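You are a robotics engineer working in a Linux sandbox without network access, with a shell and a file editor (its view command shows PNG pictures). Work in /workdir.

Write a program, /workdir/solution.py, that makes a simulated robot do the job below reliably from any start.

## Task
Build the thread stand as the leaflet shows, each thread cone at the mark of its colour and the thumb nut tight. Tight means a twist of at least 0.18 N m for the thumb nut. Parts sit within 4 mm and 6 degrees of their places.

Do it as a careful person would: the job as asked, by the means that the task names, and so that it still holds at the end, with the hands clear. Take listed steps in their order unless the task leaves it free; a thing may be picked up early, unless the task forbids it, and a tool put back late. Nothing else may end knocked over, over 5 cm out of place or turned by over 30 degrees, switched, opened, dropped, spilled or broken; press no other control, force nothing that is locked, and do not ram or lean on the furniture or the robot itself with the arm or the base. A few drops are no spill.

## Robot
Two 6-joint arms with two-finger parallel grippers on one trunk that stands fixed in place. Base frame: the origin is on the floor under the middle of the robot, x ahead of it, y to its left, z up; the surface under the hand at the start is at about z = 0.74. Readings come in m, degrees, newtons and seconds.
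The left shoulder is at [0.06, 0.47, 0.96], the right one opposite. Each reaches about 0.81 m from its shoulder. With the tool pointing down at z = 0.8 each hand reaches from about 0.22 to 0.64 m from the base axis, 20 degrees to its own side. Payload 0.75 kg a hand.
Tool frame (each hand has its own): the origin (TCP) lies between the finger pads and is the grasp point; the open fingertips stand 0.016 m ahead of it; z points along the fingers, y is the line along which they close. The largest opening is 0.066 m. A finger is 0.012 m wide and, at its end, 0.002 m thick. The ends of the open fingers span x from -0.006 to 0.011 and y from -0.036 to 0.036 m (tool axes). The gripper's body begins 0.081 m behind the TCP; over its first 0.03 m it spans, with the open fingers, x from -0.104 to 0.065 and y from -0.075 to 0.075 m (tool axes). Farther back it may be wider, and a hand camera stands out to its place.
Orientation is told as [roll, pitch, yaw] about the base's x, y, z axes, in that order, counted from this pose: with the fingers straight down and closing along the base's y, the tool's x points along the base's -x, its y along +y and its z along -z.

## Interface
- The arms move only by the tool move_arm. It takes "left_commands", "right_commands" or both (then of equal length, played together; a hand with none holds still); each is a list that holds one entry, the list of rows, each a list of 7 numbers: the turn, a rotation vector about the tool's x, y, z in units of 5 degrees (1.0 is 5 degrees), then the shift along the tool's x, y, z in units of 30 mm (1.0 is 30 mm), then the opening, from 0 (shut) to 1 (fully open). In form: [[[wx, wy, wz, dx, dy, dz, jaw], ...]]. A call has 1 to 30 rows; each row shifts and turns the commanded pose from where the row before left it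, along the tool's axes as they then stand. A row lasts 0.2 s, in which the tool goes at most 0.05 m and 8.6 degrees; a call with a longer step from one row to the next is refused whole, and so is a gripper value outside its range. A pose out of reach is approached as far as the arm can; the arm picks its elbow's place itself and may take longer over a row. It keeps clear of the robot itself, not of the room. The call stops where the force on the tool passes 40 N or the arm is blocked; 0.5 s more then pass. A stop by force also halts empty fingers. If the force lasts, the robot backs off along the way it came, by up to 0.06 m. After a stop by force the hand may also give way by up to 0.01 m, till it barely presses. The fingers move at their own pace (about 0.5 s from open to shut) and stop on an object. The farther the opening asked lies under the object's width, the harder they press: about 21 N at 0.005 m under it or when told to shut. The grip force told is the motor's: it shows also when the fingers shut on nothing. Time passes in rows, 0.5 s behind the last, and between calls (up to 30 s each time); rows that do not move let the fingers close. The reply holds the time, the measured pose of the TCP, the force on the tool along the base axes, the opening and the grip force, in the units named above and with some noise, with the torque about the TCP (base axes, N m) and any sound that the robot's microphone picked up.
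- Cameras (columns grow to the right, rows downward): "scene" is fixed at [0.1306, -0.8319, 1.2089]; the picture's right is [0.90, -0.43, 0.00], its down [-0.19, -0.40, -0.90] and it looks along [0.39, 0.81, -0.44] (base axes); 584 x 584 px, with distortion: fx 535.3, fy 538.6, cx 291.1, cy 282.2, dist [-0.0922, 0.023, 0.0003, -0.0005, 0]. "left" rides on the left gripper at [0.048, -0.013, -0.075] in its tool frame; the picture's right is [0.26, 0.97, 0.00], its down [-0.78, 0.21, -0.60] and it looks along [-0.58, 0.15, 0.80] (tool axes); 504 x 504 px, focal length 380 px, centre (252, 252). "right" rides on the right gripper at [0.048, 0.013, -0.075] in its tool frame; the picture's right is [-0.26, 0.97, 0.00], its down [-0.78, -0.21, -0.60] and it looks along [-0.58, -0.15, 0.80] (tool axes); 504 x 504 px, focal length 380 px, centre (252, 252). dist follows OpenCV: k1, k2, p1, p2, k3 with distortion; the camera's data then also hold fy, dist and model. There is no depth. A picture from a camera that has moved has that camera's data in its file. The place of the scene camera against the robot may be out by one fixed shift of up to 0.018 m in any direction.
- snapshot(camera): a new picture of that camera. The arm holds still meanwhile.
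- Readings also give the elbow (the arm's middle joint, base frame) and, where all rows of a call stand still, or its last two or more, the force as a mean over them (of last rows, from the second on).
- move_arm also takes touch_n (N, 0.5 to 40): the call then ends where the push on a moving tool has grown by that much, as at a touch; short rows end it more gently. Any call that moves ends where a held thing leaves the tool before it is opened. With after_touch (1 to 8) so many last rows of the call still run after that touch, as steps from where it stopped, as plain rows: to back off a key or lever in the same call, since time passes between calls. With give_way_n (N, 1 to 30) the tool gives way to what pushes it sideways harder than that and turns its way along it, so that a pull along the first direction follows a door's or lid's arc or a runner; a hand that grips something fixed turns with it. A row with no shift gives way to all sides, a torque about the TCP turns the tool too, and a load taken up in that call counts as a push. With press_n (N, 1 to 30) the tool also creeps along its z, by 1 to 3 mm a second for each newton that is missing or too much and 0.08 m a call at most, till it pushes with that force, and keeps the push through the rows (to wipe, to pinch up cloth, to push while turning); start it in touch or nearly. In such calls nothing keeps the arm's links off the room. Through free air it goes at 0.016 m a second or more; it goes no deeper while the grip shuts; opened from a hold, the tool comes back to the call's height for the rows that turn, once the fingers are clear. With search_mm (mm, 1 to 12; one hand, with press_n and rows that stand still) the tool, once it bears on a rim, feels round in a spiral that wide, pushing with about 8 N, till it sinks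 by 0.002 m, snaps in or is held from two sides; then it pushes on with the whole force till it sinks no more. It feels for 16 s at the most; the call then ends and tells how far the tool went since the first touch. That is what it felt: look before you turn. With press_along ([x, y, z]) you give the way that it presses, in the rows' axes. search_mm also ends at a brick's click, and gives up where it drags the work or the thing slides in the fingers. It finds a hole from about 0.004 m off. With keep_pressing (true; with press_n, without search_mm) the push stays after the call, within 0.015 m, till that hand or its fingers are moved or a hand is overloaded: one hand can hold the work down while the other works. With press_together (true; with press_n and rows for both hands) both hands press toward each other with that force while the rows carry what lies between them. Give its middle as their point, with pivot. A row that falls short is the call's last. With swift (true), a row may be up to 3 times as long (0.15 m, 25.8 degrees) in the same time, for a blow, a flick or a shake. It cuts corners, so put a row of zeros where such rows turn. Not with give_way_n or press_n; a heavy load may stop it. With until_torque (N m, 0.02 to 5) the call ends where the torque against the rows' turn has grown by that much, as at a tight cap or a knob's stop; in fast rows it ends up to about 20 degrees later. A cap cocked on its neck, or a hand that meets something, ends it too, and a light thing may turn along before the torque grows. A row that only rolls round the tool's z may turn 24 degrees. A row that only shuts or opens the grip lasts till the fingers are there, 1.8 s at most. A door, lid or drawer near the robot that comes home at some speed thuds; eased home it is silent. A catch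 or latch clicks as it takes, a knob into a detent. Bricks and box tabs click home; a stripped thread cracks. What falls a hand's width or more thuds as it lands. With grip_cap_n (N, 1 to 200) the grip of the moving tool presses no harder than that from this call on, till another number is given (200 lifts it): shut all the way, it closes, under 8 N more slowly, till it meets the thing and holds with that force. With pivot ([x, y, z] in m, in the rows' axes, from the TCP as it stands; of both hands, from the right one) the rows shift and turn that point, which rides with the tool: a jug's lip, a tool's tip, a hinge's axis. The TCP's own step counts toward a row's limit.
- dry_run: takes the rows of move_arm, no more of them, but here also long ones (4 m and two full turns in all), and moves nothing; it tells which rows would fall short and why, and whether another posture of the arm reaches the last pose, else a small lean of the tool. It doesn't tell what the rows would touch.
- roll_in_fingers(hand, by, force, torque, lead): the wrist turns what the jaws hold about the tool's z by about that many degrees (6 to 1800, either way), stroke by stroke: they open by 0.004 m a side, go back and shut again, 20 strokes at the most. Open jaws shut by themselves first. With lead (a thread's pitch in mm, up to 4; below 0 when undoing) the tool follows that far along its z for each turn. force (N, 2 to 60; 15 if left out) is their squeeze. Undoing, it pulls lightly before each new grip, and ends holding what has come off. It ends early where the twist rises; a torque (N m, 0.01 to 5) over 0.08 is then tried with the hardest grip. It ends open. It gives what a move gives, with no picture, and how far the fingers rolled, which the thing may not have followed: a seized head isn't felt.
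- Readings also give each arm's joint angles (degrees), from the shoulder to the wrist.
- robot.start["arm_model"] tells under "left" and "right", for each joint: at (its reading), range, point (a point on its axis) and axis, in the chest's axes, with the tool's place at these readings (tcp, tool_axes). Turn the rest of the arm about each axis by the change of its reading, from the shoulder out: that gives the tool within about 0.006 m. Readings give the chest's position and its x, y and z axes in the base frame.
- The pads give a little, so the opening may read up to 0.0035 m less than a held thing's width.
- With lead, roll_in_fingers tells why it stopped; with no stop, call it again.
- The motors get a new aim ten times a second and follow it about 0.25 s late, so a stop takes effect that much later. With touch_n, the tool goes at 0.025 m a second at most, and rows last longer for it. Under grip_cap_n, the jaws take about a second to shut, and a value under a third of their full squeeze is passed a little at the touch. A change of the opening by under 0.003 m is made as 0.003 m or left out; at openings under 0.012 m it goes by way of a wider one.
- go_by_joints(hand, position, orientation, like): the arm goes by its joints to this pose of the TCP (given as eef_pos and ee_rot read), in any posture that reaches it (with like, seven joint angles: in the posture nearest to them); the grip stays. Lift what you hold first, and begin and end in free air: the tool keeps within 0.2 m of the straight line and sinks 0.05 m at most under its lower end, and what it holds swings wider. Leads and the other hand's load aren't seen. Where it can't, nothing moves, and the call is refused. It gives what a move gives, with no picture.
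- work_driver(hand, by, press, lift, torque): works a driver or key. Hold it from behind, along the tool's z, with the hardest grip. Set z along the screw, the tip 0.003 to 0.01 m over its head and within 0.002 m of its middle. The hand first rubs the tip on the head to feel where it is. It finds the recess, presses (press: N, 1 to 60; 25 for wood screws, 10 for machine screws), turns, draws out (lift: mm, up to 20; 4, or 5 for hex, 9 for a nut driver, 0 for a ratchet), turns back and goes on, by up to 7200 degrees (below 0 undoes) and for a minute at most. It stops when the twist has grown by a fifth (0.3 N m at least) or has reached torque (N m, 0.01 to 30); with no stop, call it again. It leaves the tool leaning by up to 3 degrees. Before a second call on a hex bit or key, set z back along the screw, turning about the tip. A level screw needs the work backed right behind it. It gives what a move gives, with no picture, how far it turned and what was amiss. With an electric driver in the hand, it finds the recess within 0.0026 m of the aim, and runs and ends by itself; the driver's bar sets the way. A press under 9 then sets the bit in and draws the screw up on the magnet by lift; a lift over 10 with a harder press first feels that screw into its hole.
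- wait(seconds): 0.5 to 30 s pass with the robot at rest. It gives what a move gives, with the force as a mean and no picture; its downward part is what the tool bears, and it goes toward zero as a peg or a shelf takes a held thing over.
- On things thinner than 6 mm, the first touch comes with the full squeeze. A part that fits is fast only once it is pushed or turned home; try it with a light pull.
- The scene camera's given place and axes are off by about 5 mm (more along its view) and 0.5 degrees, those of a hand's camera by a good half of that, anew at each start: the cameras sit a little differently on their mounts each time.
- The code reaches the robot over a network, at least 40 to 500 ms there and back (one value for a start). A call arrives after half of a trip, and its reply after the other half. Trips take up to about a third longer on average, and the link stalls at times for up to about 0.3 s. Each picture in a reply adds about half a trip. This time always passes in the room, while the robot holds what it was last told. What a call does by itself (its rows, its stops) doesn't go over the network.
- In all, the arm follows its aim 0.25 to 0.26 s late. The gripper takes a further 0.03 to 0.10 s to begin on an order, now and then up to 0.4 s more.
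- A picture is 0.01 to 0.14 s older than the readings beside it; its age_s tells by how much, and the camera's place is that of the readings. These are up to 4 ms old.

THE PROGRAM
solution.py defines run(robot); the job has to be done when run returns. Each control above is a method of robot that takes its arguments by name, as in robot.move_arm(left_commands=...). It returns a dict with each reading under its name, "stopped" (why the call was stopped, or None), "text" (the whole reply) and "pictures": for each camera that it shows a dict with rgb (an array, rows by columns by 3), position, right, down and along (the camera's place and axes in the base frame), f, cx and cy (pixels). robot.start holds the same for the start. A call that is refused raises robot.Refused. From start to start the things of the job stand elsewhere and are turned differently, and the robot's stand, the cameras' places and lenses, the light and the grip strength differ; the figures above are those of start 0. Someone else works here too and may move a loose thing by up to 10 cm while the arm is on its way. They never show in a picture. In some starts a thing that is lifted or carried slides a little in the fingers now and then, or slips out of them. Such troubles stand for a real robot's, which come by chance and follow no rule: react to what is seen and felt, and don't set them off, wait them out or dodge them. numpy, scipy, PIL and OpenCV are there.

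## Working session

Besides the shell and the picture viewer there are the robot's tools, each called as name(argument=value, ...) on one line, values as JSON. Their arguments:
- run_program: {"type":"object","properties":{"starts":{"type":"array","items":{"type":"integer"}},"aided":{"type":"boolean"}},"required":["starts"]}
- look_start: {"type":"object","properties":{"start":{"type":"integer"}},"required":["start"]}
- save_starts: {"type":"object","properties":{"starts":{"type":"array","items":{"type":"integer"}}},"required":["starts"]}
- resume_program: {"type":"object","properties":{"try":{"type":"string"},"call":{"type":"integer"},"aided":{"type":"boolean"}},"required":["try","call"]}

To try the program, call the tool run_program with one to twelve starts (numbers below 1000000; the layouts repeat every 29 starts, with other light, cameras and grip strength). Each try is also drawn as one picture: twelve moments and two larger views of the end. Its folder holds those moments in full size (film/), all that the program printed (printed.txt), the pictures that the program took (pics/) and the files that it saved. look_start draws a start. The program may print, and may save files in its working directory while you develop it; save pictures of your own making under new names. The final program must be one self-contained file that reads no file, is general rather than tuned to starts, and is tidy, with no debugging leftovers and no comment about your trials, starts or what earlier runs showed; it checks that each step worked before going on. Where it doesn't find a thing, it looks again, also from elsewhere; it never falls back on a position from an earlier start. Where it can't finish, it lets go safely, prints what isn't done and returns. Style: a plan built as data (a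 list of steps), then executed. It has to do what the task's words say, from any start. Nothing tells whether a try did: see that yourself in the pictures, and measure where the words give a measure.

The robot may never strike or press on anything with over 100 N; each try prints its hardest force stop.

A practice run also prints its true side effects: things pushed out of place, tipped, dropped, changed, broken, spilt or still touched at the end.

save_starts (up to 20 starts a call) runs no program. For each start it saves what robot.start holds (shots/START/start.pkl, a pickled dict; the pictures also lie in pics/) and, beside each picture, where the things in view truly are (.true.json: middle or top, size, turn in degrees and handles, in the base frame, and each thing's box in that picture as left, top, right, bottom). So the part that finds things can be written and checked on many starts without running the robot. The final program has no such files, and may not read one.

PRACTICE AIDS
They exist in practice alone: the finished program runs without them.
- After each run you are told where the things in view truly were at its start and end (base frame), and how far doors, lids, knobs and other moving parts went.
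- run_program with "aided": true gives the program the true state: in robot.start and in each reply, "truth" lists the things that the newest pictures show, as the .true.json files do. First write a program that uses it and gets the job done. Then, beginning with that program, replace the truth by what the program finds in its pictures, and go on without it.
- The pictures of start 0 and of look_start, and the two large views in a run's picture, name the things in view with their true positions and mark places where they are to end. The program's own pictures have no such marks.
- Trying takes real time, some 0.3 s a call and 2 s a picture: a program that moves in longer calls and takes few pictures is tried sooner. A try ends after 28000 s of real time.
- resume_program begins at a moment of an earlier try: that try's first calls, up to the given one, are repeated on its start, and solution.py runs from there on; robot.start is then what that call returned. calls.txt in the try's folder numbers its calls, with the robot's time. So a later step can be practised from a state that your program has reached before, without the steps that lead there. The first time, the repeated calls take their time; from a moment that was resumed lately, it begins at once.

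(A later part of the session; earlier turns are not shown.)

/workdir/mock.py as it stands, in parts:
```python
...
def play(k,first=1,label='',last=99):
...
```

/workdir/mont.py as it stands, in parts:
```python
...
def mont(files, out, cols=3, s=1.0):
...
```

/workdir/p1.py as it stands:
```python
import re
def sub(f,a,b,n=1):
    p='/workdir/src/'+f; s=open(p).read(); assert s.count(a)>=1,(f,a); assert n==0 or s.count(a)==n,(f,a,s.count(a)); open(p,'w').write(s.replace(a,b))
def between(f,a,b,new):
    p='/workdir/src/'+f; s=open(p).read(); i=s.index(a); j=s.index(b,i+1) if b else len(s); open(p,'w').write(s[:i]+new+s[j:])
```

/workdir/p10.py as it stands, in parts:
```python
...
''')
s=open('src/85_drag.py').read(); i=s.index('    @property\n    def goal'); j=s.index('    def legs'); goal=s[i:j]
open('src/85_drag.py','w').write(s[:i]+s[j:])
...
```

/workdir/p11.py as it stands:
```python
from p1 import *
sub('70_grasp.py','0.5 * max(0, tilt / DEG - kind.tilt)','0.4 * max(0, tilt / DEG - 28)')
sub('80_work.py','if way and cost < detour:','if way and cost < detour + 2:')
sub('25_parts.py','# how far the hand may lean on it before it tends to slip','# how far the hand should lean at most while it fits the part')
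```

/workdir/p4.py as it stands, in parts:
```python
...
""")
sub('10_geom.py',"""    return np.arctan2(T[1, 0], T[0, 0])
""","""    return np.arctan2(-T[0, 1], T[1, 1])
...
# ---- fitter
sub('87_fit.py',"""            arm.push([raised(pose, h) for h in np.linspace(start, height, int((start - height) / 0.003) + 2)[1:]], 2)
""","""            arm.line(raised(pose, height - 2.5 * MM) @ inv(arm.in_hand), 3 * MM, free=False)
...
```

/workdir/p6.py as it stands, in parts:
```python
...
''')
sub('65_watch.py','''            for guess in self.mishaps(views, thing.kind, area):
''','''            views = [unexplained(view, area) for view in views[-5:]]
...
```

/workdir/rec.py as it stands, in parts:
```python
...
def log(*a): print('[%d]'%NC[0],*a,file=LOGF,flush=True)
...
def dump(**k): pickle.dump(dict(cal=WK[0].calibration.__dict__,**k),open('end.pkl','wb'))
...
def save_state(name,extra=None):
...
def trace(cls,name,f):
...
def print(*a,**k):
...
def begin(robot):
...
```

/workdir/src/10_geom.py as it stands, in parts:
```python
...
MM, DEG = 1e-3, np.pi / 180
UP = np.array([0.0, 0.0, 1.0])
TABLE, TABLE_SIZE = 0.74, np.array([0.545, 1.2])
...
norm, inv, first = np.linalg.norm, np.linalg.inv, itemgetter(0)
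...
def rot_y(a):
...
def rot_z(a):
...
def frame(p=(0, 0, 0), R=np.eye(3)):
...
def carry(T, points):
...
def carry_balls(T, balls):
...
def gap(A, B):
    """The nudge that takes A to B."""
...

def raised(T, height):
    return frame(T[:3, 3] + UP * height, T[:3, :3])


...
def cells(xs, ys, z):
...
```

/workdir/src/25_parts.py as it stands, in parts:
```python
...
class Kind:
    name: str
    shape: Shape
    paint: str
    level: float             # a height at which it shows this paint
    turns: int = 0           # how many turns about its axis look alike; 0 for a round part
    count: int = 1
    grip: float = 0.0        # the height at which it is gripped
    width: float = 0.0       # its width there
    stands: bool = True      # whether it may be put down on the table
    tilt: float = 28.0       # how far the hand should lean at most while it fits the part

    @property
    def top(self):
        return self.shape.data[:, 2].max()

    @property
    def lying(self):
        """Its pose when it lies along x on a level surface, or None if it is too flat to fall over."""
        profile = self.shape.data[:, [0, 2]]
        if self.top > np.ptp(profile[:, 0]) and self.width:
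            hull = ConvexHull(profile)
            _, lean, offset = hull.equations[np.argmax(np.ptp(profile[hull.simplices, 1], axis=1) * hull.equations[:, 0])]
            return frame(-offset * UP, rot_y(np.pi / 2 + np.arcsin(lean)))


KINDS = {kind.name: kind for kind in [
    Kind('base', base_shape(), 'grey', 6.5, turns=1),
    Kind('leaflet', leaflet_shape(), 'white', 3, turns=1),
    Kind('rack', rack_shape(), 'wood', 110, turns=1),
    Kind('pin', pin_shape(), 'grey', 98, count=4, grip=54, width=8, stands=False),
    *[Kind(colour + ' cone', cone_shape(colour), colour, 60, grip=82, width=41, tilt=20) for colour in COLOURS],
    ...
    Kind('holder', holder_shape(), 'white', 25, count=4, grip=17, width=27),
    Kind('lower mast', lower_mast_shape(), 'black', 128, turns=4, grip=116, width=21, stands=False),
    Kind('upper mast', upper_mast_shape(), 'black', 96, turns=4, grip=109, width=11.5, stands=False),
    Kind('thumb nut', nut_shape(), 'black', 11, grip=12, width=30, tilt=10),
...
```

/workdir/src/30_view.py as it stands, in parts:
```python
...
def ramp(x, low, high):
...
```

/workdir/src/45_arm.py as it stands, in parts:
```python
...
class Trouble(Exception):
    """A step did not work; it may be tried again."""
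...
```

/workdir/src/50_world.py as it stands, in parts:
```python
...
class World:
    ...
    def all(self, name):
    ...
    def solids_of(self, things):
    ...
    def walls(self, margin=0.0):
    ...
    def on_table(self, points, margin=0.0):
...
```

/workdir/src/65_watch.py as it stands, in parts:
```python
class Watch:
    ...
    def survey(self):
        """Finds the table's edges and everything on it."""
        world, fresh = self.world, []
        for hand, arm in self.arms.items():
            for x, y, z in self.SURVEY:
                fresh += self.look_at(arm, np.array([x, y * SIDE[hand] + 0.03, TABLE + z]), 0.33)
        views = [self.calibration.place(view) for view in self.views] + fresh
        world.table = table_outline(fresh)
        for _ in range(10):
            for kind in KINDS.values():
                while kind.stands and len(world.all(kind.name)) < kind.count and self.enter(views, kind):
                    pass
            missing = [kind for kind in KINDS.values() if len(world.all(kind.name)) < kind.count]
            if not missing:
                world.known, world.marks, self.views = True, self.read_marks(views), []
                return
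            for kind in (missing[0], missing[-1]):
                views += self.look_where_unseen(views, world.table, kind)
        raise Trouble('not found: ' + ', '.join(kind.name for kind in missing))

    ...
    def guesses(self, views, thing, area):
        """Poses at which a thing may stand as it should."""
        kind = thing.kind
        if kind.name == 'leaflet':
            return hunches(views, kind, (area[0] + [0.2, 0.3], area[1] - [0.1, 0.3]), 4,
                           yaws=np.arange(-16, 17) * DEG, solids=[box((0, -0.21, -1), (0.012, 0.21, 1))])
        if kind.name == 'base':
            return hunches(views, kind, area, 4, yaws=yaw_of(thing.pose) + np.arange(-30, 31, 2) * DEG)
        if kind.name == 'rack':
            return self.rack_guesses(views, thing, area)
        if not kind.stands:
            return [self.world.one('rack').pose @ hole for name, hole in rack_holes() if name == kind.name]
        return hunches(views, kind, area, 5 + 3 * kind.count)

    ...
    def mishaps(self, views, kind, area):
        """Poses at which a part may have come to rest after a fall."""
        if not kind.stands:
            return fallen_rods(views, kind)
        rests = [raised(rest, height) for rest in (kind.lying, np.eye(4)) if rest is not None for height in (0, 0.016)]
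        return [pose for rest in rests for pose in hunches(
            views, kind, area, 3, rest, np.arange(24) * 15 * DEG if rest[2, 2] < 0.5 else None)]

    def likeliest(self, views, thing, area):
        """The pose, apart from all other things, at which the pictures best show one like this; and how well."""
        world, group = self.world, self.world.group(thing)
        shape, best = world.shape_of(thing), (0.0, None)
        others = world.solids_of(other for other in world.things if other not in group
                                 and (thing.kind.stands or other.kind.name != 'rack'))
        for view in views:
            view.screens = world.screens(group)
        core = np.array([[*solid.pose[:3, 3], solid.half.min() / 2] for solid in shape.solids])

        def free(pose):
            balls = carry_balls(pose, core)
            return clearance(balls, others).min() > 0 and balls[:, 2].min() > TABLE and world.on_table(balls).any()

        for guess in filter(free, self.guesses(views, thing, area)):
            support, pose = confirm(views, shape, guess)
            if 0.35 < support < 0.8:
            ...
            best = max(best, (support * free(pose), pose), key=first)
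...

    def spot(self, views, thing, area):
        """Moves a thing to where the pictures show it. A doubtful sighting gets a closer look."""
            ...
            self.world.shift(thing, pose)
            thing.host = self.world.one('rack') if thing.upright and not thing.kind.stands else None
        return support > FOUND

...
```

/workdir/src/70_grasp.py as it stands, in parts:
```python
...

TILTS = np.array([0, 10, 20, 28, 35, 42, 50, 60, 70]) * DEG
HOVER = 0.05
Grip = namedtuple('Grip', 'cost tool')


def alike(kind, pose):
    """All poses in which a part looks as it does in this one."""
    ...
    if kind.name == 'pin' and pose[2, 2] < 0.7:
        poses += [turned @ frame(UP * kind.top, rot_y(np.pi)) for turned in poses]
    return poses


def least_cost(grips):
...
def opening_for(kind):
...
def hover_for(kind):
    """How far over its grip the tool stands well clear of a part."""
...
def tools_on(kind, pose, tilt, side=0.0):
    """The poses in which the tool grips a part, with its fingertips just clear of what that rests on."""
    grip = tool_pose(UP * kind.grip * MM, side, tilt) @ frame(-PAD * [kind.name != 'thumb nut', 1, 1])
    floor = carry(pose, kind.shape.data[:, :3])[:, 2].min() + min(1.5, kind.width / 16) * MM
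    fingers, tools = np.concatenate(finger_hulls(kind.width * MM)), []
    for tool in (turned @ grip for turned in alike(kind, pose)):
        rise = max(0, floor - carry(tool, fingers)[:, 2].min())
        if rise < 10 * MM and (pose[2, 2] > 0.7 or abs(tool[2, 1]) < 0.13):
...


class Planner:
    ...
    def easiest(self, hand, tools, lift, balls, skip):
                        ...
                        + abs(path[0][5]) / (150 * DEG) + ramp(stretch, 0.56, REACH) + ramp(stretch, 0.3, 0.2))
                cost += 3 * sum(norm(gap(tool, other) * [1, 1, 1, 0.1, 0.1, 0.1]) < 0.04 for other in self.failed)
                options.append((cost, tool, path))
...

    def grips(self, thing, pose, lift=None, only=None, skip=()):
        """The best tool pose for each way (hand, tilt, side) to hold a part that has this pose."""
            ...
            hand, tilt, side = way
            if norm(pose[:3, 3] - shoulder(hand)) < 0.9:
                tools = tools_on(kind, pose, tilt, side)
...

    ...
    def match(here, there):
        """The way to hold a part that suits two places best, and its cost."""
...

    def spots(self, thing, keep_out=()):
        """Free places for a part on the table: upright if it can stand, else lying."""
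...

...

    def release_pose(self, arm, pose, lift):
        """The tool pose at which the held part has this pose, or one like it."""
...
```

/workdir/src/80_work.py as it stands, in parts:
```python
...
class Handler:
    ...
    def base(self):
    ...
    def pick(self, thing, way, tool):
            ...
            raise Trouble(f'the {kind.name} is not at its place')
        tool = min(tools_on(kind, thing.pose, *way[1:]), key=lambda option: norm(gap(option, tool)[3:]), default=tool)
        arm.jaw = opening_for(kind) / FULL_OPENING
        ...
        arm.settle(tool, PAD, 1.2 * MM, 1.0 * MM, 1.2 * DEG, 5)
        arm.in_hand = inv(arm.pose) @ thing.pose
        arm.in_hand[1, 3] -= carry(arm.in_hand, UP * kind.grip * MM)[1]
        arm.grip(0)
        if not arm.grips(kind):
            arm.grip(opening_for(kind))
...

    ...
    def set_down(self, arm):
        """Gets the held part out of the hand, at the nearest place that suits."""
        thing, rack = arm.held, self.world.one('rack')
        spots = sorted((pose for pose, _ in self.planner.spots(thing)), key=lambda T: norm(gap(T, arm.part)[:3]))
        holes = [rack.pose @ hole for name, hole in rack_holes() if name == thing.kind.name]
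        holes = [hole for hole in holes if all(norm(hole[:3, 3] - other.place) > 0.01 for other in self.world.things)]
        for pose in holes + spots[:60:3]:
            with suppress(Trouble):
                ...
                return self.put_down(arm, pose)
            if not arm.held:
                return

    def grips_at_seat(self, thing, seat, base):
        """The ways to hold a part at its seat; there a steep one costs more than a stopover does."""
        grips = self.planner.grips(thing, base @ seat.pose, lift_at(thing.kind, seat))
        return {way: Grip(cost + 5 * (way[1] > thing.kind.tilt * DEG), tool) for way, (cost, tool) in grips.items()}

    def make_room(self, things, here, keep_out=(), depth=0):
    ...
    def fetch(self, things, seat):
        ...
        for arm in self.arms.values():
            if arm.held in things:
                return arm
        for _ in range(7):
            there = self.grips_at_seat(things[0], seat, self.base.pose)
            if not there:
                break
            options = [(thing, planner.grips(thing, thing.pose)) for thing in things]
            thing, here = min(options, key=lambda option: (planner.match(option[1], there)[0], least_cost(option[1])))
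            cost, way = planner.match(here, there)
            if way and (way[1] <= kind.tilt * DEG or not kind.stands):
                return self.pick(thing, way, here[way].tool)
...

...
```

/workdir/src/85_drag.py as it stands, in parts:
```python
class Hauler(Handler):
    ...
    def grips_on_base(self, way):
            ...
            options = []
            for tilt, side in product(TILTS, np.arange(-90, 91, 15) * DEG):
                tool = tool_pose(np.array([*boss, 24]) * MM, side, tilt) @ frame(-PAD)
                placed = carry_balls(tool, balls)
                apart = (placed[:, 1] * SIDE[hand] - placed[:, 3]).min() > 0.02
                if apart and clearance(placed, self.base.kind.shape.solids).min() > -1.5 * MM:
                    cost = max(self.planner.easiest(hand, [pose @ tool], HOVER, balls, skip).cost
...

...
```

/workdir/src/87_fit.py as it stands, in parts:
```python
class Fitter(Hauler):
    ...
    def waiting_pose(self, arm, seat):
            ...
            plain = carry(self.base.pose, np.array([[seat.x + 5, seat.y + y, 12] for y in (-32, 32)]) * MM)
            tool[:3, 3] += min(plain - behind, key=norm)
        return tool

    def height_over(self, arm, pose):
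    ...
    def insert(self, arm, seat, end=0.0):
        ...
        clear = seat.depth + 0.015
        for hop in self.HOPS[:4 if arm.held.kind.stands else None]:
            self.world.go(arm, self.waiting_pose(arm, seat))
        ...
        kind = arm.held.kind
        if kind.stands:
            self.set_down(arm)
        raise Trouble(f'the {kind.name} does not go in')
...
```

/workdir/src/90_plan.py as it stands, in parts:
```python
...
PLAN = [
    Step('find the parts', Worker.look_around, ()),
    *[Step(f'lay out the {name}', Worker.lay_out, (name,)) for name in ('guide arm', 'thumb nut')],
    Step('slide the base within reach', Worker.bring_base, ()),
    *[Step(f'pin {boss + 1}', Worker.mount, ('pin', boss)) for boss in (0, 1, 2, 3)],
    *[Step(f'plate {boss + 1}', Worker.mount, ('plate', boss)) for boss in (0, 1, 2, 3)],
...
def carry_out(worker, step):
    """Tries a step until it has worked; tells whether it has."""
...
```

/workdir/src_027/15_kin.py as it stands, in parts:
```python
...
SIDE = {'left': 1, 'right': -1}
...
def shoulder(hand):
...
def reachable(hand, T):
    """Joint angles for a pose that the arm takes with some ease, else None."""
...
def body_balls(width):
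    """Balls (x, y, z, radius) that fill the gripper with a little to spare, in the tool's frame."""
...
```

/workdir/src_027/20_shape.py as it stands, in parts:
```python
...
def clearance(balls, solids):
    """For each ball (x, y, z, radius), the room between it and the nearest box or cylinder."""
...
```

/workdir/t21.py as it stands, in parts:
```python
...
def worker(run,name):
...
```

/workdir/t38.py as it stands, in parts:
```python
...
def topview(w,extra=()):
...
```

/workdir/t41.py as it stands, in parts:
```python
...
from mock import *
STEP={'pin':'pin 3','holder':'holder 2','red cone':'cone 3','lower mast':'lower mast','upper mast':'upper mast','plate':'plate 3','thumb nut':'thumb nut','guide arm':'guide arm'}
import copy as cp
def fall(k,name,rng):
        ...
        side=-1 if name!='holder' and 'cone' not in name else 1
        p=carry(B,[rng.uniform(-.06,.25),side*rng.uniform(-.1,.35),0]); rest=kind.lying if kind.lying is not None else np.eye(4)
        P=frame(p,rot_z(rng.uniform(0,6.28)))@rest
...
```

```bash
cd /workdir && cat > p12.py <<'E'
from p1 import *
sub('25_parts.py',"    stands: bool = True      # whether it may be put down on the table\n","    racked: bool = False     # whether it comes in the rack\n    stands: bool = True      # whether it may be stood on the table\n")
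sub('25_parts.py',"width=8, stands=False)","width=8, racked=True, stands=False)")
sub('25_parts.py',"width=21, stands=False)","width=21, racked=True)")
sub('25_parts.py',"width=11.5, stands=False)","width=11.5, racked=True, stands=False)")
sub('65_watch.py',"while kind.stands and len","while not kind.racked and len")
sub('65_watch.py',"        if not kind.stands:\n","        if kind.racked:\n",2)
sub('65_watch.py',"(thing.kind.stands or other.kind.name != 'rack')","not (thing.kind.racked and other.kind.name == 'rack')")
sub('65_watch.py',"thing.upright and not thing.kind.stands","thing.upright and thing.kind.racked")
sub('80_work.py',"or not kind.stands):","or kind.racked):")
sub('87_fit.py',"self.HOPS[:4 if arm.held.kind.stands else None]","self.HOPS[:None if arm.held.kind.racked else 4]")
sub('87_fit.py',"        if kind.stands:\n","        if not kind.racked:\n")
sub('70_grasp.py',"TILTS = np.array([0, 10, 20, 28, 35, 42, 50, 60, 70]) * DEG","TILTS = np.array([0, 10, 20, 28, 35, 42, 50, 60, 70, 90, 115]) * DEG")
sub('70_grasp.py',"            if norm(pose[:3, 3] - shoulder(hand)) < 0.9:","            if norm(pose[:3, 3] - shoulder(hand)) < 0.9 and (tilt < 80 * DEG or pose[2, 2] < 0.7):")
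sub('85_drag.py',"product(TILTS, np","product(TILTS[:-2], np")
between('70_grasp.py','    def spots(','    def release_pose','''    def spots(self, thing, rest, keep_out=()):
        """Free places for a part that rests on the table in some way, each with the room around it."""
        world, kind, upright = self.world, thing.kind, rest[2, 2] > 0.7
        others = world.solids_of(other for other in world.things if other is not thing) + list(keep_out)
        others += world.walls(0.03)
        balls, spots = carry_balls(rest, kind.shape.balls(0)), []
        for p in cells(*(np.arange(a + 0.04, b - 0.03, 0.03) for a, b in zip(*world.table)), TABLE):
            for yaw in np.arange(0, 2 * np.pi / ((kind.turns or 8) if upright else 1), np.pi / 4):
                placed = carry_balls(frame(p, rot_z(yaw)), balls)
                if norm(p - thing.place) > 0.05 and world.on_table(placed, 0.02 if upright else 0.06).all():
                    room = clearance(placed, others).min()
                    if room > 0.02:
                        spots.append((frame(p, rot_z(yaw)) @ rest, room))
        return spots

    def best_spot(self, thing, spots, here, there, giver, taker):
        """The cost of passing a part on by way of the best of some spots, that spot, and the first way to hold it."""
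        kind, best = thing.kind, (np.inf, None, None)
        ample = max(0.05, min(kind.top, 0.09))
        ways = {way for way in here if way[0] == giver} | {way for way in there if way[0] == taker}

        def bother(spot):
            far = max(norm((spot[0][:3, 3] - shoulder(hand))[:2]) for hand in (giver, taker))
            move = gap(thing.pose, spot[0])
            return (max(far, 0.45) - 2 * min(spot[1], ample) + 0.2 * norm(move[:3])
                    + 0.02 * norm(move[3:]) * (kind.turns == 1))

        ranked, enough = sorted(spots, key=bother), 10 if thing.upright and not kind.turns else 40
        for tried, (pose, room) in enumerate(ranked[:enough] + ranked[enough:13 * enough:5]):
            if tried >= 2 * enough and best[0] < 12:
                break
            between = self.grips(thing, pose, only=ways if pose[2, 2] > 0.7 else None)
            onward = 40 + 60 * norm(pose[:3, 3] - shoulder(taker)) if pose[2, 2] > 0.7 else 80 + least_cost(between)
            cost, way = self.match(here, between)
            cost += min(self.match(between, there)[0], onward) + 2 * ramp(room, ample, 0.02)
            best = min(best, (cost, pose, way), key=first)
        return best

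    def stopover(self, thing, here, there, keep_out=()):
        """The same over the whole table and both hands. A part is only laid down if it cannot be stood up."""
        for rest in thing.kind.rests:
            spots = self.spots(thing, rest, keep_out)
            hands = product({way[0] for way in here}, {way[0] for way in there} or SIDE)
            best = min((self.best_spot(thing, spots, here, there, *pair) for pair in sorted(hands)), key=first)
            if best[0] < np.inf:
                return best
        raise Trouble(f'no place to put the {thing.kind.name} down')

''')
between('25_parts.py','    @property\n    def lying','KINDS = {','''    @property
    def rests(self):
        """Its poses on a level surface: upright if it stands, and lying along x if it can fall over."""
        rests, profile = [np.eye(4)] * self.stands, self.shape.data[:, [0, 2]]
        if self.top > np.ptp(profile[:, 0]):
            hull = ConvexHull(profile)
            longest = np.argmax(np.ptp(profile[hull.simplices, 1], axis=1) * hull.equations[:, 0])
            _, lean, offset = hull.equations[longest]
            rests.append(frame(-offset * UP, rot_y(np.pi / 2 + np.arcsin(lean))))
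        return rests


''')
sub('65_watch.py',"for rest in (kind.lying, np.eye(4)) if rest is not None for height","for rest in kind.rests for height")
sub('80_work.py',"""        spots = sorted((pose for pose, _ in self.planner.spots(thing)), key=lambda T: norm(gap(T, arm.part)[:3]))
""","""        spots = [sorted(map(first, self.planner.spots(thing, rest)), key=lambda T: norm(gap(T, arm.part)[:3]))[:90:3]
                 for rest in thing.kind.rests]
""")
sub('80_work.py',"holes + spots[:60:3]:","sum(spots, holes):")
E
python p12.py; sed -i "s/'pin':'pin 3','holder':'holder 2'/'pin':'pin 4','holder':'holder 1'/; s/rest=kind.lying if kind.lying is not None else np.eye(4)/rest=kind.rests[-1]/" t41.py
(timeout 575 python t41.py 029_start22 6 pin "upper mast" "lower mast" > a.txt 2>&1 & timeout 575 python t41.py 029_start22 6 holder "red cone" > b.txt 2>&1; wait); cat a.txt b.txt | tr -s ' '
```

```text
prefix OK 29s picks 6 steep [] []
pin 0 at [186. -9. 4.] yaw 15 FAILED pin 4 0s r 70, PRINT pin 4: the pin cannot be brought to its place as it is held, PRINT pin 4: the pin cannot be brought to its place as it is held, PRINT pin 4: the pin cannot be brought to its place as it is held,
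pin 1 at [ 130. -288. 4.] yaw 52 FAILED pin 4 1s r 70, PRINT pin 4: the pin cannot be brought to its place as it is held, PRINT pin 4: the pin cannot be brought to its place as it is held, PRINT pin 4: the pin cannot be brought to its place as it is held,
pin 2 at [ 41. -80. 16.] yaw -67 OK 1s r 42,
pin 3 at [ 84. -22. 4.] yaw -96 FAILED pin 4 1s PRINT pin 4: the pin cannot be reached, PRINT pin 4: the pin cannot be reached, PRINT pin 4: the pin cannot be reached,
pin 4 at [223. -15. 4.] yaw -46 FAILED pin 4 1s PRINT pin 4: the pin cannot be reached, PRINT pin 4: the pin cannot be reached, PRINT pin 4: the pin cannot be reached,
pin 5 at [ 255. -144. 4.] yaw 84 FAILED pin 4 1s PRINT pin 4: the pin cannot be reached, PRINT pin 4: the pin cannot be reached, PRINT pin 4: the pin cannot be reached,
prefix OK 19s picks 14 steep [] []
lower mast 0 at [ 3. -301. 10.] yaw -32 OK 4s r 50, put, r 0,
lower mast 1 at [174. -9. 10.] yaw 152 FAILED lower mast 0s PRINT lower mast: the lower mast cannot be reached, PRINT lower mast: the lower mast cannot be reached, PRINT lower mast: the lower mast cannot be reached,
lower mast 2 at [ 47. -96. 22.] yaw -67 OK 2s r 35,
lower mast 3 at [ 68. -231. 10.] yaw -95 OK 4s r 50, put, r 0,
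lower mast 4 at [ 42. -296. 10.] yaw 172 OK 12s r 90, put, l 42, put, r 0,
lower mast 5 at [ 86. -269. 10.] yaw 23 OK 10s r 90, put, r 42, put, l 10,
prefix OK 1s picks 1 steep [] []
upper mast 0 at [ 2. -301. 9.] yaw -32 OK 1s r 50,
upper mast 1 at [ 140. -276. 9.] yaw 52 FAILED upper mast 0s PRINT upper mast: the upper mast cannot be reached, PRINT upper mast: the upper mast cannot be reached, PRINT upper mast: the upper mast cannot be reached,
upper mast 2 at [ 47. -95. 21.] yaw -67 OK 1s r 35,
upper mast 3 at [ 68. -230. 9.] yaw -95 OK 1s r 50,
upper mast 4 at [ 43. -296. 9.] yaw 172 OK 5s r 90, put, r 42,
upper mast 5 at [136. -74. 9.] yaw 177 OK 5s r 115, put, r 42,
prefix OK 44s picks 14 steep [] []
holder 0 at [156. 26. 13.] yaw 15 OK 29s r 115, put, l 50, put, l 0,
holder 1 at [110. 343. 13.] yaw 52 OK 11s pick blue cone l 0, put, pick green cone l 10, put, l 50, put, l 0,
holder 2 at [155. 168. 13.] yaw 54 OK 9s pick red cone l 0, put, l 50, put, l 0,
holder 3 at [103. -50. 13.] yaw 156 OK 20s r 115, put, l 50, put, l 0,
holder 4 at [-48. 187. 13.] yaw 135 FAILED holder 1 1s PRINT holder 1: the holder cannot be reached, PRINT holder 1: the holder cannot be reached, PRINT holder 1: the holder cannot be reached,
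holder 5 at [ 90. 327. 13.] yaw -37 OK 11s pick blue cone l 0, put, pick red cone l 0, put, l 50, put, l 0,
prefix OK 4s picks 3 steep [] []
red cone 0 at [190. 35. 22.] yaw 15 FAILED cone 3 0s PRINT cone 3: the red cone cannot be reached, PRINT cone 3: the red cone cannot be reached, PRINT cone 3: the red cone cannot be reached,
red cone 1 at [186. 66. 22.] yaw 152 OK 5s l 60, put, l 10,
red cone 2 at [176. 197. 22.] yaw 54 OK 5s l 60, put, l 10,
red cone 3 at [204. -16. 22.] yaw -127 OK 6s r 60, put, r 0,
red cone 4 at [ 54. 314. 22.] yaw 172 OK 13s l 90, put, l 42, put, r 0,
red cone 5 at [135. 258. 22.] yaw -175 OK 5s l 70, put, l 10,
```

```bash
cd /workdir && cat > p13.py <<'E'
from p1 import *
sub('80_work.py',"""        return {way: Grip(cost + 5 * (way[1] > thing.kind.tilt * DEG), tool) for way, (cost, tool) in grips.items()}
""","""        return {way: Grip(cost + 0.7 * max(0, way[1] / DEG - thing.kind.tilt), tool)
                for way, (cost, tool) in grips.items()}
""")
sub('80_work.py',"if way and (way[1] <= kind.tilt * DEG or kind.racked):","if way and (way[1] <= kind.tilt * DEG or kind.racked and way[1] < 55 * DEG):")
sub('80_work.py',"""            if arm.held in things:
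                return arm
""","""            if arm.held in things:
                with suppress(Trouble):
                    planner.release_pose(arm, self.base.pose @ seat.pose, seat.depth + 0.01)
                    return arm
            if arm.held:
                self.set_down(arm)
""")
sub('80_work.py',"""            if not arm.held:
                return

""","""            if not arm.held:
                return
        raise Trouble(f'no place to put the {thing.kind.name} down')

""")
E
python p13.py
(timeout 575 python t41.py 029_start22 16 pin  > a.txt 2>&1 & timeout 575 python t41.py 029_start18 6 pin plate "guide arm" "thumb nut" > b.txt 2>&1; wait); cat a.txt b.txt | tr -s ' '
```

```text
prefix OK 16s picks 6 steep [] []
pin 0 at [186. -9. 4.] yaw 15 FAILED pin 4 21s r 70, PRINT pin 4: the pin cannot be brought to its place as it is held, put, r 60, PRINT pin 4: the pin cannot be brought to its place as it is held, put, r 50, PRINT pin 4: the pin cannot be brought to its place as it is held,
pin 1 at [ 130. -288. 4.] yaw 52 FAILED pin 4 41s r 70, PRINT pin 4: the pin cannot be brought to its place as it is held, put, r 42, PRINT pin 4: the pin cannot be brought to its place as it is held, put, r 90, put, r 90, put, r 60, PRINT pin 4: the pin cannot be brought to its 
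pin 2 at [ 41. -80. 16.] yaw -67 OK 0s r 42,
pin 3 at [ 84. -22. 4.] yaw -96 FAILED pin 4 0s PRINT pin 4: the pin cannot be reached, PRINT pin 4: the pin cannot be reached, PRINT pin 4: the pin cannot be reached,
pin 4 at [223. -15. 4.] yaw -46 FAILED pin 4 0s PRINT pin 4: the pin cannot be reached, PRINT pin 4: the pin cannot be reached, PRINT pin 4: the pin cannot be reached,
pin 5 at [ 255. -144. 4.] yaw 84 FAILED pin 4 0s PRINT pin 4: the pin cannot be reached, PRINT pin 4: the pin cannot be reached, PRINT pin 4: the pin cannot be reached,
pin 6 at [128. -94. 4.] yaw -115 OK 9s r 60, RANGE,
pin 7 at [ 142. -353. 4.] yaw -81 OK 1s r 42,
pin 8 at [ 20. -299. 4.] yaw 115 FAILED pin 4 4s r 42, PRINT pin 4: the pin cannot be brought to its place as it is held, put, r 42, PRINT pin 4: the pin cannot be brought to its place as it is held, put, r 42, PRINT pin 4: the pin cannot be brought to its place as it is held,
pin 9 at [170. -59. 4.] yaw -143 OK 9s r 60, RANGE,
pin 10 at [ 142. -283. 4.] yaw -62 FAILED pin 4 2s r 50, PRINT pin 4: the pin cannot be brought to its place as it is held, put, PRINT pin 4: the pin cannot be reached, PRINT pin 4: the pin cannot be reached,
pin 11 at [178. 14. 4.] yaw 50 FAILED pin 4 17s r 115, put, l 50, put, PRINT pin 4: the pin cannot be reached, PRINT pin 4: the pin cannot be reached, PRINT pin 4: the pin cannot be reached,
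pin 12 at [ 36. -280. 4.] yaw 68 OK 2s pick plate r 0, put, r 50,
pin 13 at [172. 72. 4.] yaw -32 FAILED pin 4 9s l 60, put, PRINT pin 4: the pin cannot be reached, PRINT pin 4: the pin cannot be reached, PRINT pin 4: the pin cannot be reached,
pin 14 at [ 183. -110. 4.] yaw -107 FAILED pin 4 9s r 90, put, PRINT pin 4: the pin cannot be reached, PRINT pin 4: the pin cannot be reached, PRINT pin 4: the pin cannot be reached,
pin 15 at [ 127. -226. 4.] yaw 124 OK 1s r 50,
prefix OK 18s picks 6 steep [] []
pin 0 at [186. -9. 4.] yaw 15 OK 11s r 70, PRINT pin 4: the pin cannot be brought to its place as it is held, put, l 42,
pin 1 at [ 130. -288. 4.] yaw 52 FAILED pin 4 34s r 70, PRINT pin 4: the pin cannot be brought to its place as it is held, put, r 70, PRINT pin 4: the pin cannot be brought to its place as it is held, put, r 70, PRINT pin 4: the pin cannot be brought to its place as it is held,
pin 2 at [ 41. -80. 16.] yaw -67 OK 0s r 42,
pin 3 at [ 84. -22. 4.] yaw -96 FAILED pin 4 0s PRINT pin 4: the pin cannot be reached, PRINT pin 4: the pin cannot be reached, PRINT pin 4: the pin cannot be reached,
pin 4 at [223. -15. 4.] yaw -46 FAILED pin 4 0s PRINT pin 4: the pin cannot be reached, PRINT pin 4: the pin cannot be reached, PRINT pin 4: the pin cannot be reached,
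pin 5 at [ 255. -144. 4.] yaw 84 FAILED pin 4 0s PRINT pin 4: the pin cannot be reached, PRINT pin 4: the pin cannot be reached, PRINT pin 4: the pin cannot be reached,
prefix OK 3s picks 3 steep [] []
plate 0 at [137. -21. 4.] yaw 15 OK 1s r 0,
plate 1 at [ 99. -328. 4.] yaw 52 OK 1s r 0,
plate 2 at [ 144. -153. 4.] yaw 54 OK 1s r 0,
plate 3 at [120. 58. 4.] yaw 156 OK 1s r 0,
plate 4 at [189. 21. 4.] yaw -46 OK 1s r 0,
plate 5 at [29. 76. 16.] yaw 138 OK 1s r 0,
prefix OK 12s picks 13 steep [] []
guide arm 0 at [ -6. -288. 11.] yaw -165 OK 2s r 0,
guide arm 1 at [ 99. -328. 11.] yaw 52 OK 1s r 0,
guide arm 2 at [ 39. -316. 11.] yaw 169 OK 2s r 0,
guide arm 3 at [120. 58. 11.] yaw 156 OK 3s l 10,
guide arm 4 at [ 55. -336. 11.] yaw -26 OK 1s r 10,
guide arm 5 at [ 75. -338. 11.] yaw -37 OK 1s r 10,
prefix OK 1s picks 1 steep [] []
thumb nut 0 at [137. -21. 7.] yaw 15 OK 2s r 0,
thumb nut 1 at [ 99. -328. 7.] yaw 52 OK 1s r 10,
thumb nut 2 at [ 21. -34. 19.] yaw -67 FAILED thumb nut 3s PRINT thumb nut: the thumb nut cannot be reached, PRINT thumb nut: the thumb nut cannot be reached, PRINT thumb nut: the thumb nut cannot be reached,
thumb nut 3 at [-33. -7. 19.] yaw -72 FAILED thumb nut 3s PRINT thumb nut: the thumb nut cannot be reached, PRINT thumb nut: the thumb nut cannot be reached, PRINT thumb nut: the thumb nut cannot be reached,
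thumb nut 4 at [ -35. -173. 7.] yaw 135 OK 5s r 28, put, r 0,
thumb nut 5 at [29. 76. 19.] yaw 138 OK 11s l 35, put, r 10,
```

```bash
cd /workdir && cat > p14.py <<'E'
from p1 import *
sub('80_work.py',"""        arm.in_hand = inv(arm.pose) @ thing.pose
        arm.in_hand[1, 3]""","""        arm.in_hand = inv(arm.pose) @ thing.pose
        if kind.name == 'pin' and arm.in_hand[2, 2] > 0:
            arm.in_hand = arm.in_hand @ END_OVER_END
        arm.in_hand[1, 3]""")
sub('70_grasp.py',"turned @ frame(UP * kind.top, rot_y(np.pi)) for","turned @ END_OVER_END for")
sub('70_grasp.py',"HOVER = 0.05\n","HOVER = 0.05\nEND_OVER_END = frame(UP * KINDS['pin'].top, rot_y(np.pi))\n")
sub('70_grasp.py',"floor = carry(pose, kind.shape.data[:, :3])[:, 2].min() + min","floor = max(carry(pose, kind.shape.data[:, :3])[:, 2].min(), TABLE) + min")
E
python p14.py; cat > t42.py <<'E'
from t41 import *
from t38 import topview
k=worker('029_start22','s1'); W=[s.words for s in PLAN]; i=W.index('pin 4'); play(k,1,'prefix',i); ims=[]
for seed in (3,4,5,6):
    k2=cp.deepcopy(k,{id(x):x for x in KINDS.values()}); t=fall(k2,'pin',np.random.default_rng(seed)); print(seed)
    for h in SIDE:
        for tilt in TILTS[4:]:
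            for T in tools_on(t.kind,t.pose,tilt):
                q=reachable(h,T); q2=reachable(h,raised(T,hover_for(t.kind)))
                if q is not None: print('  ',h,round(tilt/DEG),q2 is not None,(k2.world.room(h,[q],body_balls(opening_for(t.kind)),[t])/MM).round(1))
    ims.append(topview(k2.world)[150:,400:1100])
    if seed==6: VERB[0]=True; play(k2,i,'',i+1)
mont(ims,'v/a.png',2,.7)
E
python t42.py
```

```text
prefix OK 17s picks 6 steep [] []
3
   left 42 True [-9.]
   left 50 True [-8.7]
   left 60 True [-7.1]
   left 70 True [-6.2]
   left 115 True [-7.8]
   right 60 True [-3.3]
   right 70 True [-2.4]
   right 90 True [-9.]
   right 90 True [-7.9]
   right 115 True [-6.7]
4
5
   right 35 True [-27.3]
   right 42 True [-26.5]
   right 50 True [-12.1]
   right 60 True [-9.9]
   right 70 True [-9.8]
   right 90 True [-14.4]
   right 90 True [-14.3]
   right 115 True [-9.6]
6
   right 60 True [3.5]
   right 70 True [3.5]
   right 70 True [3.5]
   right 90 True [3.5]
   right 90 True [3.5]
   right 115 True [3.5]
    pick pin r 60 [439. -66.]
    RANGE [  38.268   67.274   37.114   26.64   130.27  -149.901]
 OK 8s picks 1 steep ['pin r 60 [439. -66.]'] ['RANGE [  38.268   67.274   37.114   26.64   130.27  -149.901]']
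```

View /workdir/v/a.png

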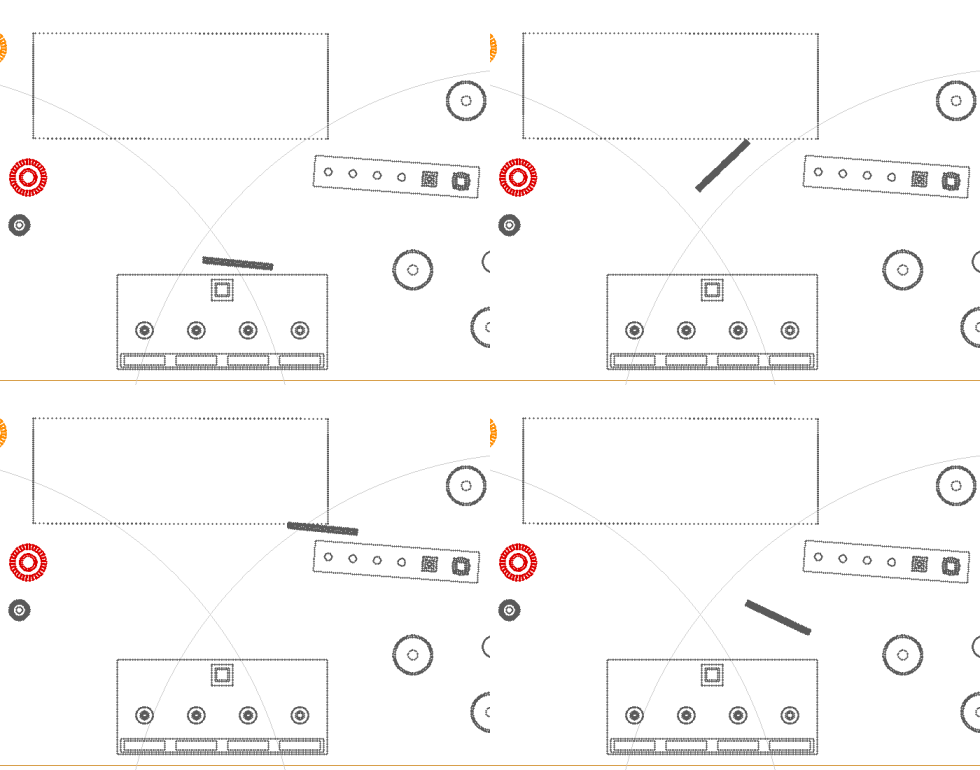

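```bash
cd /workdir && cat > p15.py <<'E'
from p1 import *
sub('70_grasp.py',"""    for tool in (turned @ grip for turned in alike(kind, pose)):
""","""    slides = (0, 0.026) if kind.name == 'pin' and pose[2, 2] < 0.7 else (0,)
    for tool in (turned @ raised(grip, slide) for turned in alike(kind, pose) for slide in slides):
""")
sub('70_grasp.py',"norm(gap(tool, other) * [1, 1, 1, 0.1, 0.1, 0.1]) < 0.04","apart(tool, other) < 0.04")
sub('80_work.py',"key=lambda option: norm(gap(option, tool)[3:]), default=tool)","key=lambda option: apart(option, tool), default=tool)")
sub('10_geom.py','def raised(','''def apart(A, B):
    """How unlike two poses are, in metres."""
    return norm(gap(A, B) * [1, 1, 1, 0.1, 0.1, 0.1])


def raised(''')
sub('85_drag.py',"""                apart = (placed[:, 1] * SIDE[hand] - placed[:, 3]).min() > 0.02
                if apart and""","""                own_side = (placed[:, 1] * SIDE[hand] - placed[:, 3]).min() > 0.02
                if own_side and""")
sub('87_fit.py',"""            tool[:3, 3] += min(plain - behind, key=norm)
        return tool
""","""            for shift in sorted(plain - behind, key=norm):
                q = reachable(arm.hand, frame(shift) @ tool)
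                if q is not None and self.world.room(arm.hand, [q], arm.balls())[0] > 2 * MM:
                    return frame(shift) @ tool
        return tool
""")
E
python p15.py; cat > full.py <<'E'
def run(robot):
    k,done=begin(robot)
    try:
        for i,step in list(enumerate(PLAN))[done or 0:STOP]:
            log('STEP',i,step.words); TAG[0]=STEP[0]=step.words
            if not carry_out(k,step): log('FAILED',step.words); save_state('failed',i); break
            save_state('s%d'%(i+1),i+1)
        else: log('ALL DONE', 'grip %.1f'%GRIP[0])
    except Exception: log(traceback.format_exc()); save_state('failed',i)
    dump()
GRIP=[0]
def t_grip(s,r,p,w):
    if p is not True and w==0: GRIP[0]=s.reply[s.hand+'_grasp_force']
trace(Arm,'grip',t_grip)
def t_cap(s,r,p):
    if p is True and time.time()-T0>CAP: raise RuntimeError('dev time cap')
trace(Arm,'look',t_cap)
STOP=99; CAP=2900
TRIES=3
E
(timeout 575 python t41.py 029_start22 16 pin  > a.txt 2>&1 & timeout 575 python mock.py 029_start12:1 029_start14:1 029_start15:1 029_start18:1 029_start19:1 029_start21:1 029_start23:1 029_start24:1 > b.txt 2>&1; wait); cat a.txt b.txt | tr -s ' ' | cut -c1-250
```

```text
prefix OK 16s picks 6 steep [] []
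pin 0 at [186. -9. 4.] yaw 15 FAILED pin 4 49s r 60, PRINT pin 4: the fingers missed the pin, r 60, PRINT pin 4: the fingers missed the pin, r 60, PRINT pin 4: the fingers missed the pin,
pin 1 at [ 130. -288. 4.] yaw 52 OK 17s r 70,
pin 2 at [ 41. -80. 16.] yaw -67 FAILED pin 4 1s r 42, PRINT pin 4: the fingers missed the pin, r 42, PRINT pin 4: the fingers missed the pin, r 42, PRINT pin 4: the fingers missed the pin,
pin 3 at [ 84. -22. 4.] yaw -96 FAILED pin 4 1s PRINT pin 4: the pin cannot be reached, PRINT pin 4: the pin cannot be reached, PRINT pin 4: the pin cannot be reached,
pin 4 at [223. -15. 4.] yaw -46 FAILED pin 4 0s PRINT pin 4: the pin cannot be reached, PRINT pin 4: the pin cannot be reached, PRINT pin 4: the pin cannot be reached,
pin 5 at [ 255. -144. 4.] yaw 84 FAILED pin 4 1s PRINT pin 4: the pin cannot be reached, PRINT pin 4: the pin cannot be reached, PRINT pin 4: the pin cannot be reached,
pin 6 at [128. -94. 4.] yaw -115 OK 16s r 60,
pin 7 at [ 142. -353. 4.] yaw -81 OK 2s r 42, PRINT pin 4: the fingers missed the pin, r 42,
pin 8 at [ 20. -299. 4.] yaw 115 FAILED pin 4 1s r 42, PRINT pin 4: the fingers missed the pin, r 42, PRINT pin 4: the fingers missed the pin, r 42, PRINT pin 4: the fingers missed the pin,
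pin 9 at [170. -59. 4.] yaw -143 OK 16s r 60,
pin 10 at [ 142. -283. 4.] yaw -62 FAILED pin 4 1s r 50, PRINT pin 4: the fingers missed the pin, r 50, PRINT pin 4: the fingers missed the pin, r 50, PRINT pin 4: the fingers missed the pin,
pin 11 at [178. 14. 4.] yaw 50 OK 16s r 115, put, r 42,
pin 12 at [ 36. -280. 4.] yaw 68 FAILED pin 4 3s pick plate r 0, put, r 42, PRINT pin 4: the fingers missed the pin, r 42, PRINT pin 4: the fingers missed the pin, r 42, PRINT pin 4: the fingers missed the pin,
pin 13 at [172. 72. 4.] yaw -32 FAILED pin 4 16s l 60, put, l 42, PRINT pin 4: the fingers missed the pin, l 42, PRINT pin 4: the fingers missed the pin, l 42, PRINT pin 4: the fingers missed the pin,
pin 14 at [ 183. -110. 4.] yaw -107 FAILED pin 4 53s r 90, PRINT pin 4: the fingers missed the pin, r 90, PRINT pin 4: the fingers missed the pin, r 90, PRINT pin 4: the fingers missed the pin,
pin 15 at [ 127. -226. 4.] yaw 124 FAILED pin 4 1s r 50, PRINT pin 4: the fingers missed the pin, r 50, PRINT pin 4: the fingers missed the pin, r 50, PRINT pin 4: the fingers missed the pin,
029_start12:1 OK 38s picks 24 steep [] []
029_start14:1 OK 41s picks 26 steep [] []
029_start15:1 OK 30s picks 23 steep [] []
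029_start18:1 OK 38s picks 24 steep [] []
029_start19:1 OK 44s picks 26 steep [] []
029_start21:1 OK 48s picks 25 steep [] []
029_start23:1 OK 43s picks 27 steep [] []
029_start24:1 OK 37s picks 23 steep [] []
```

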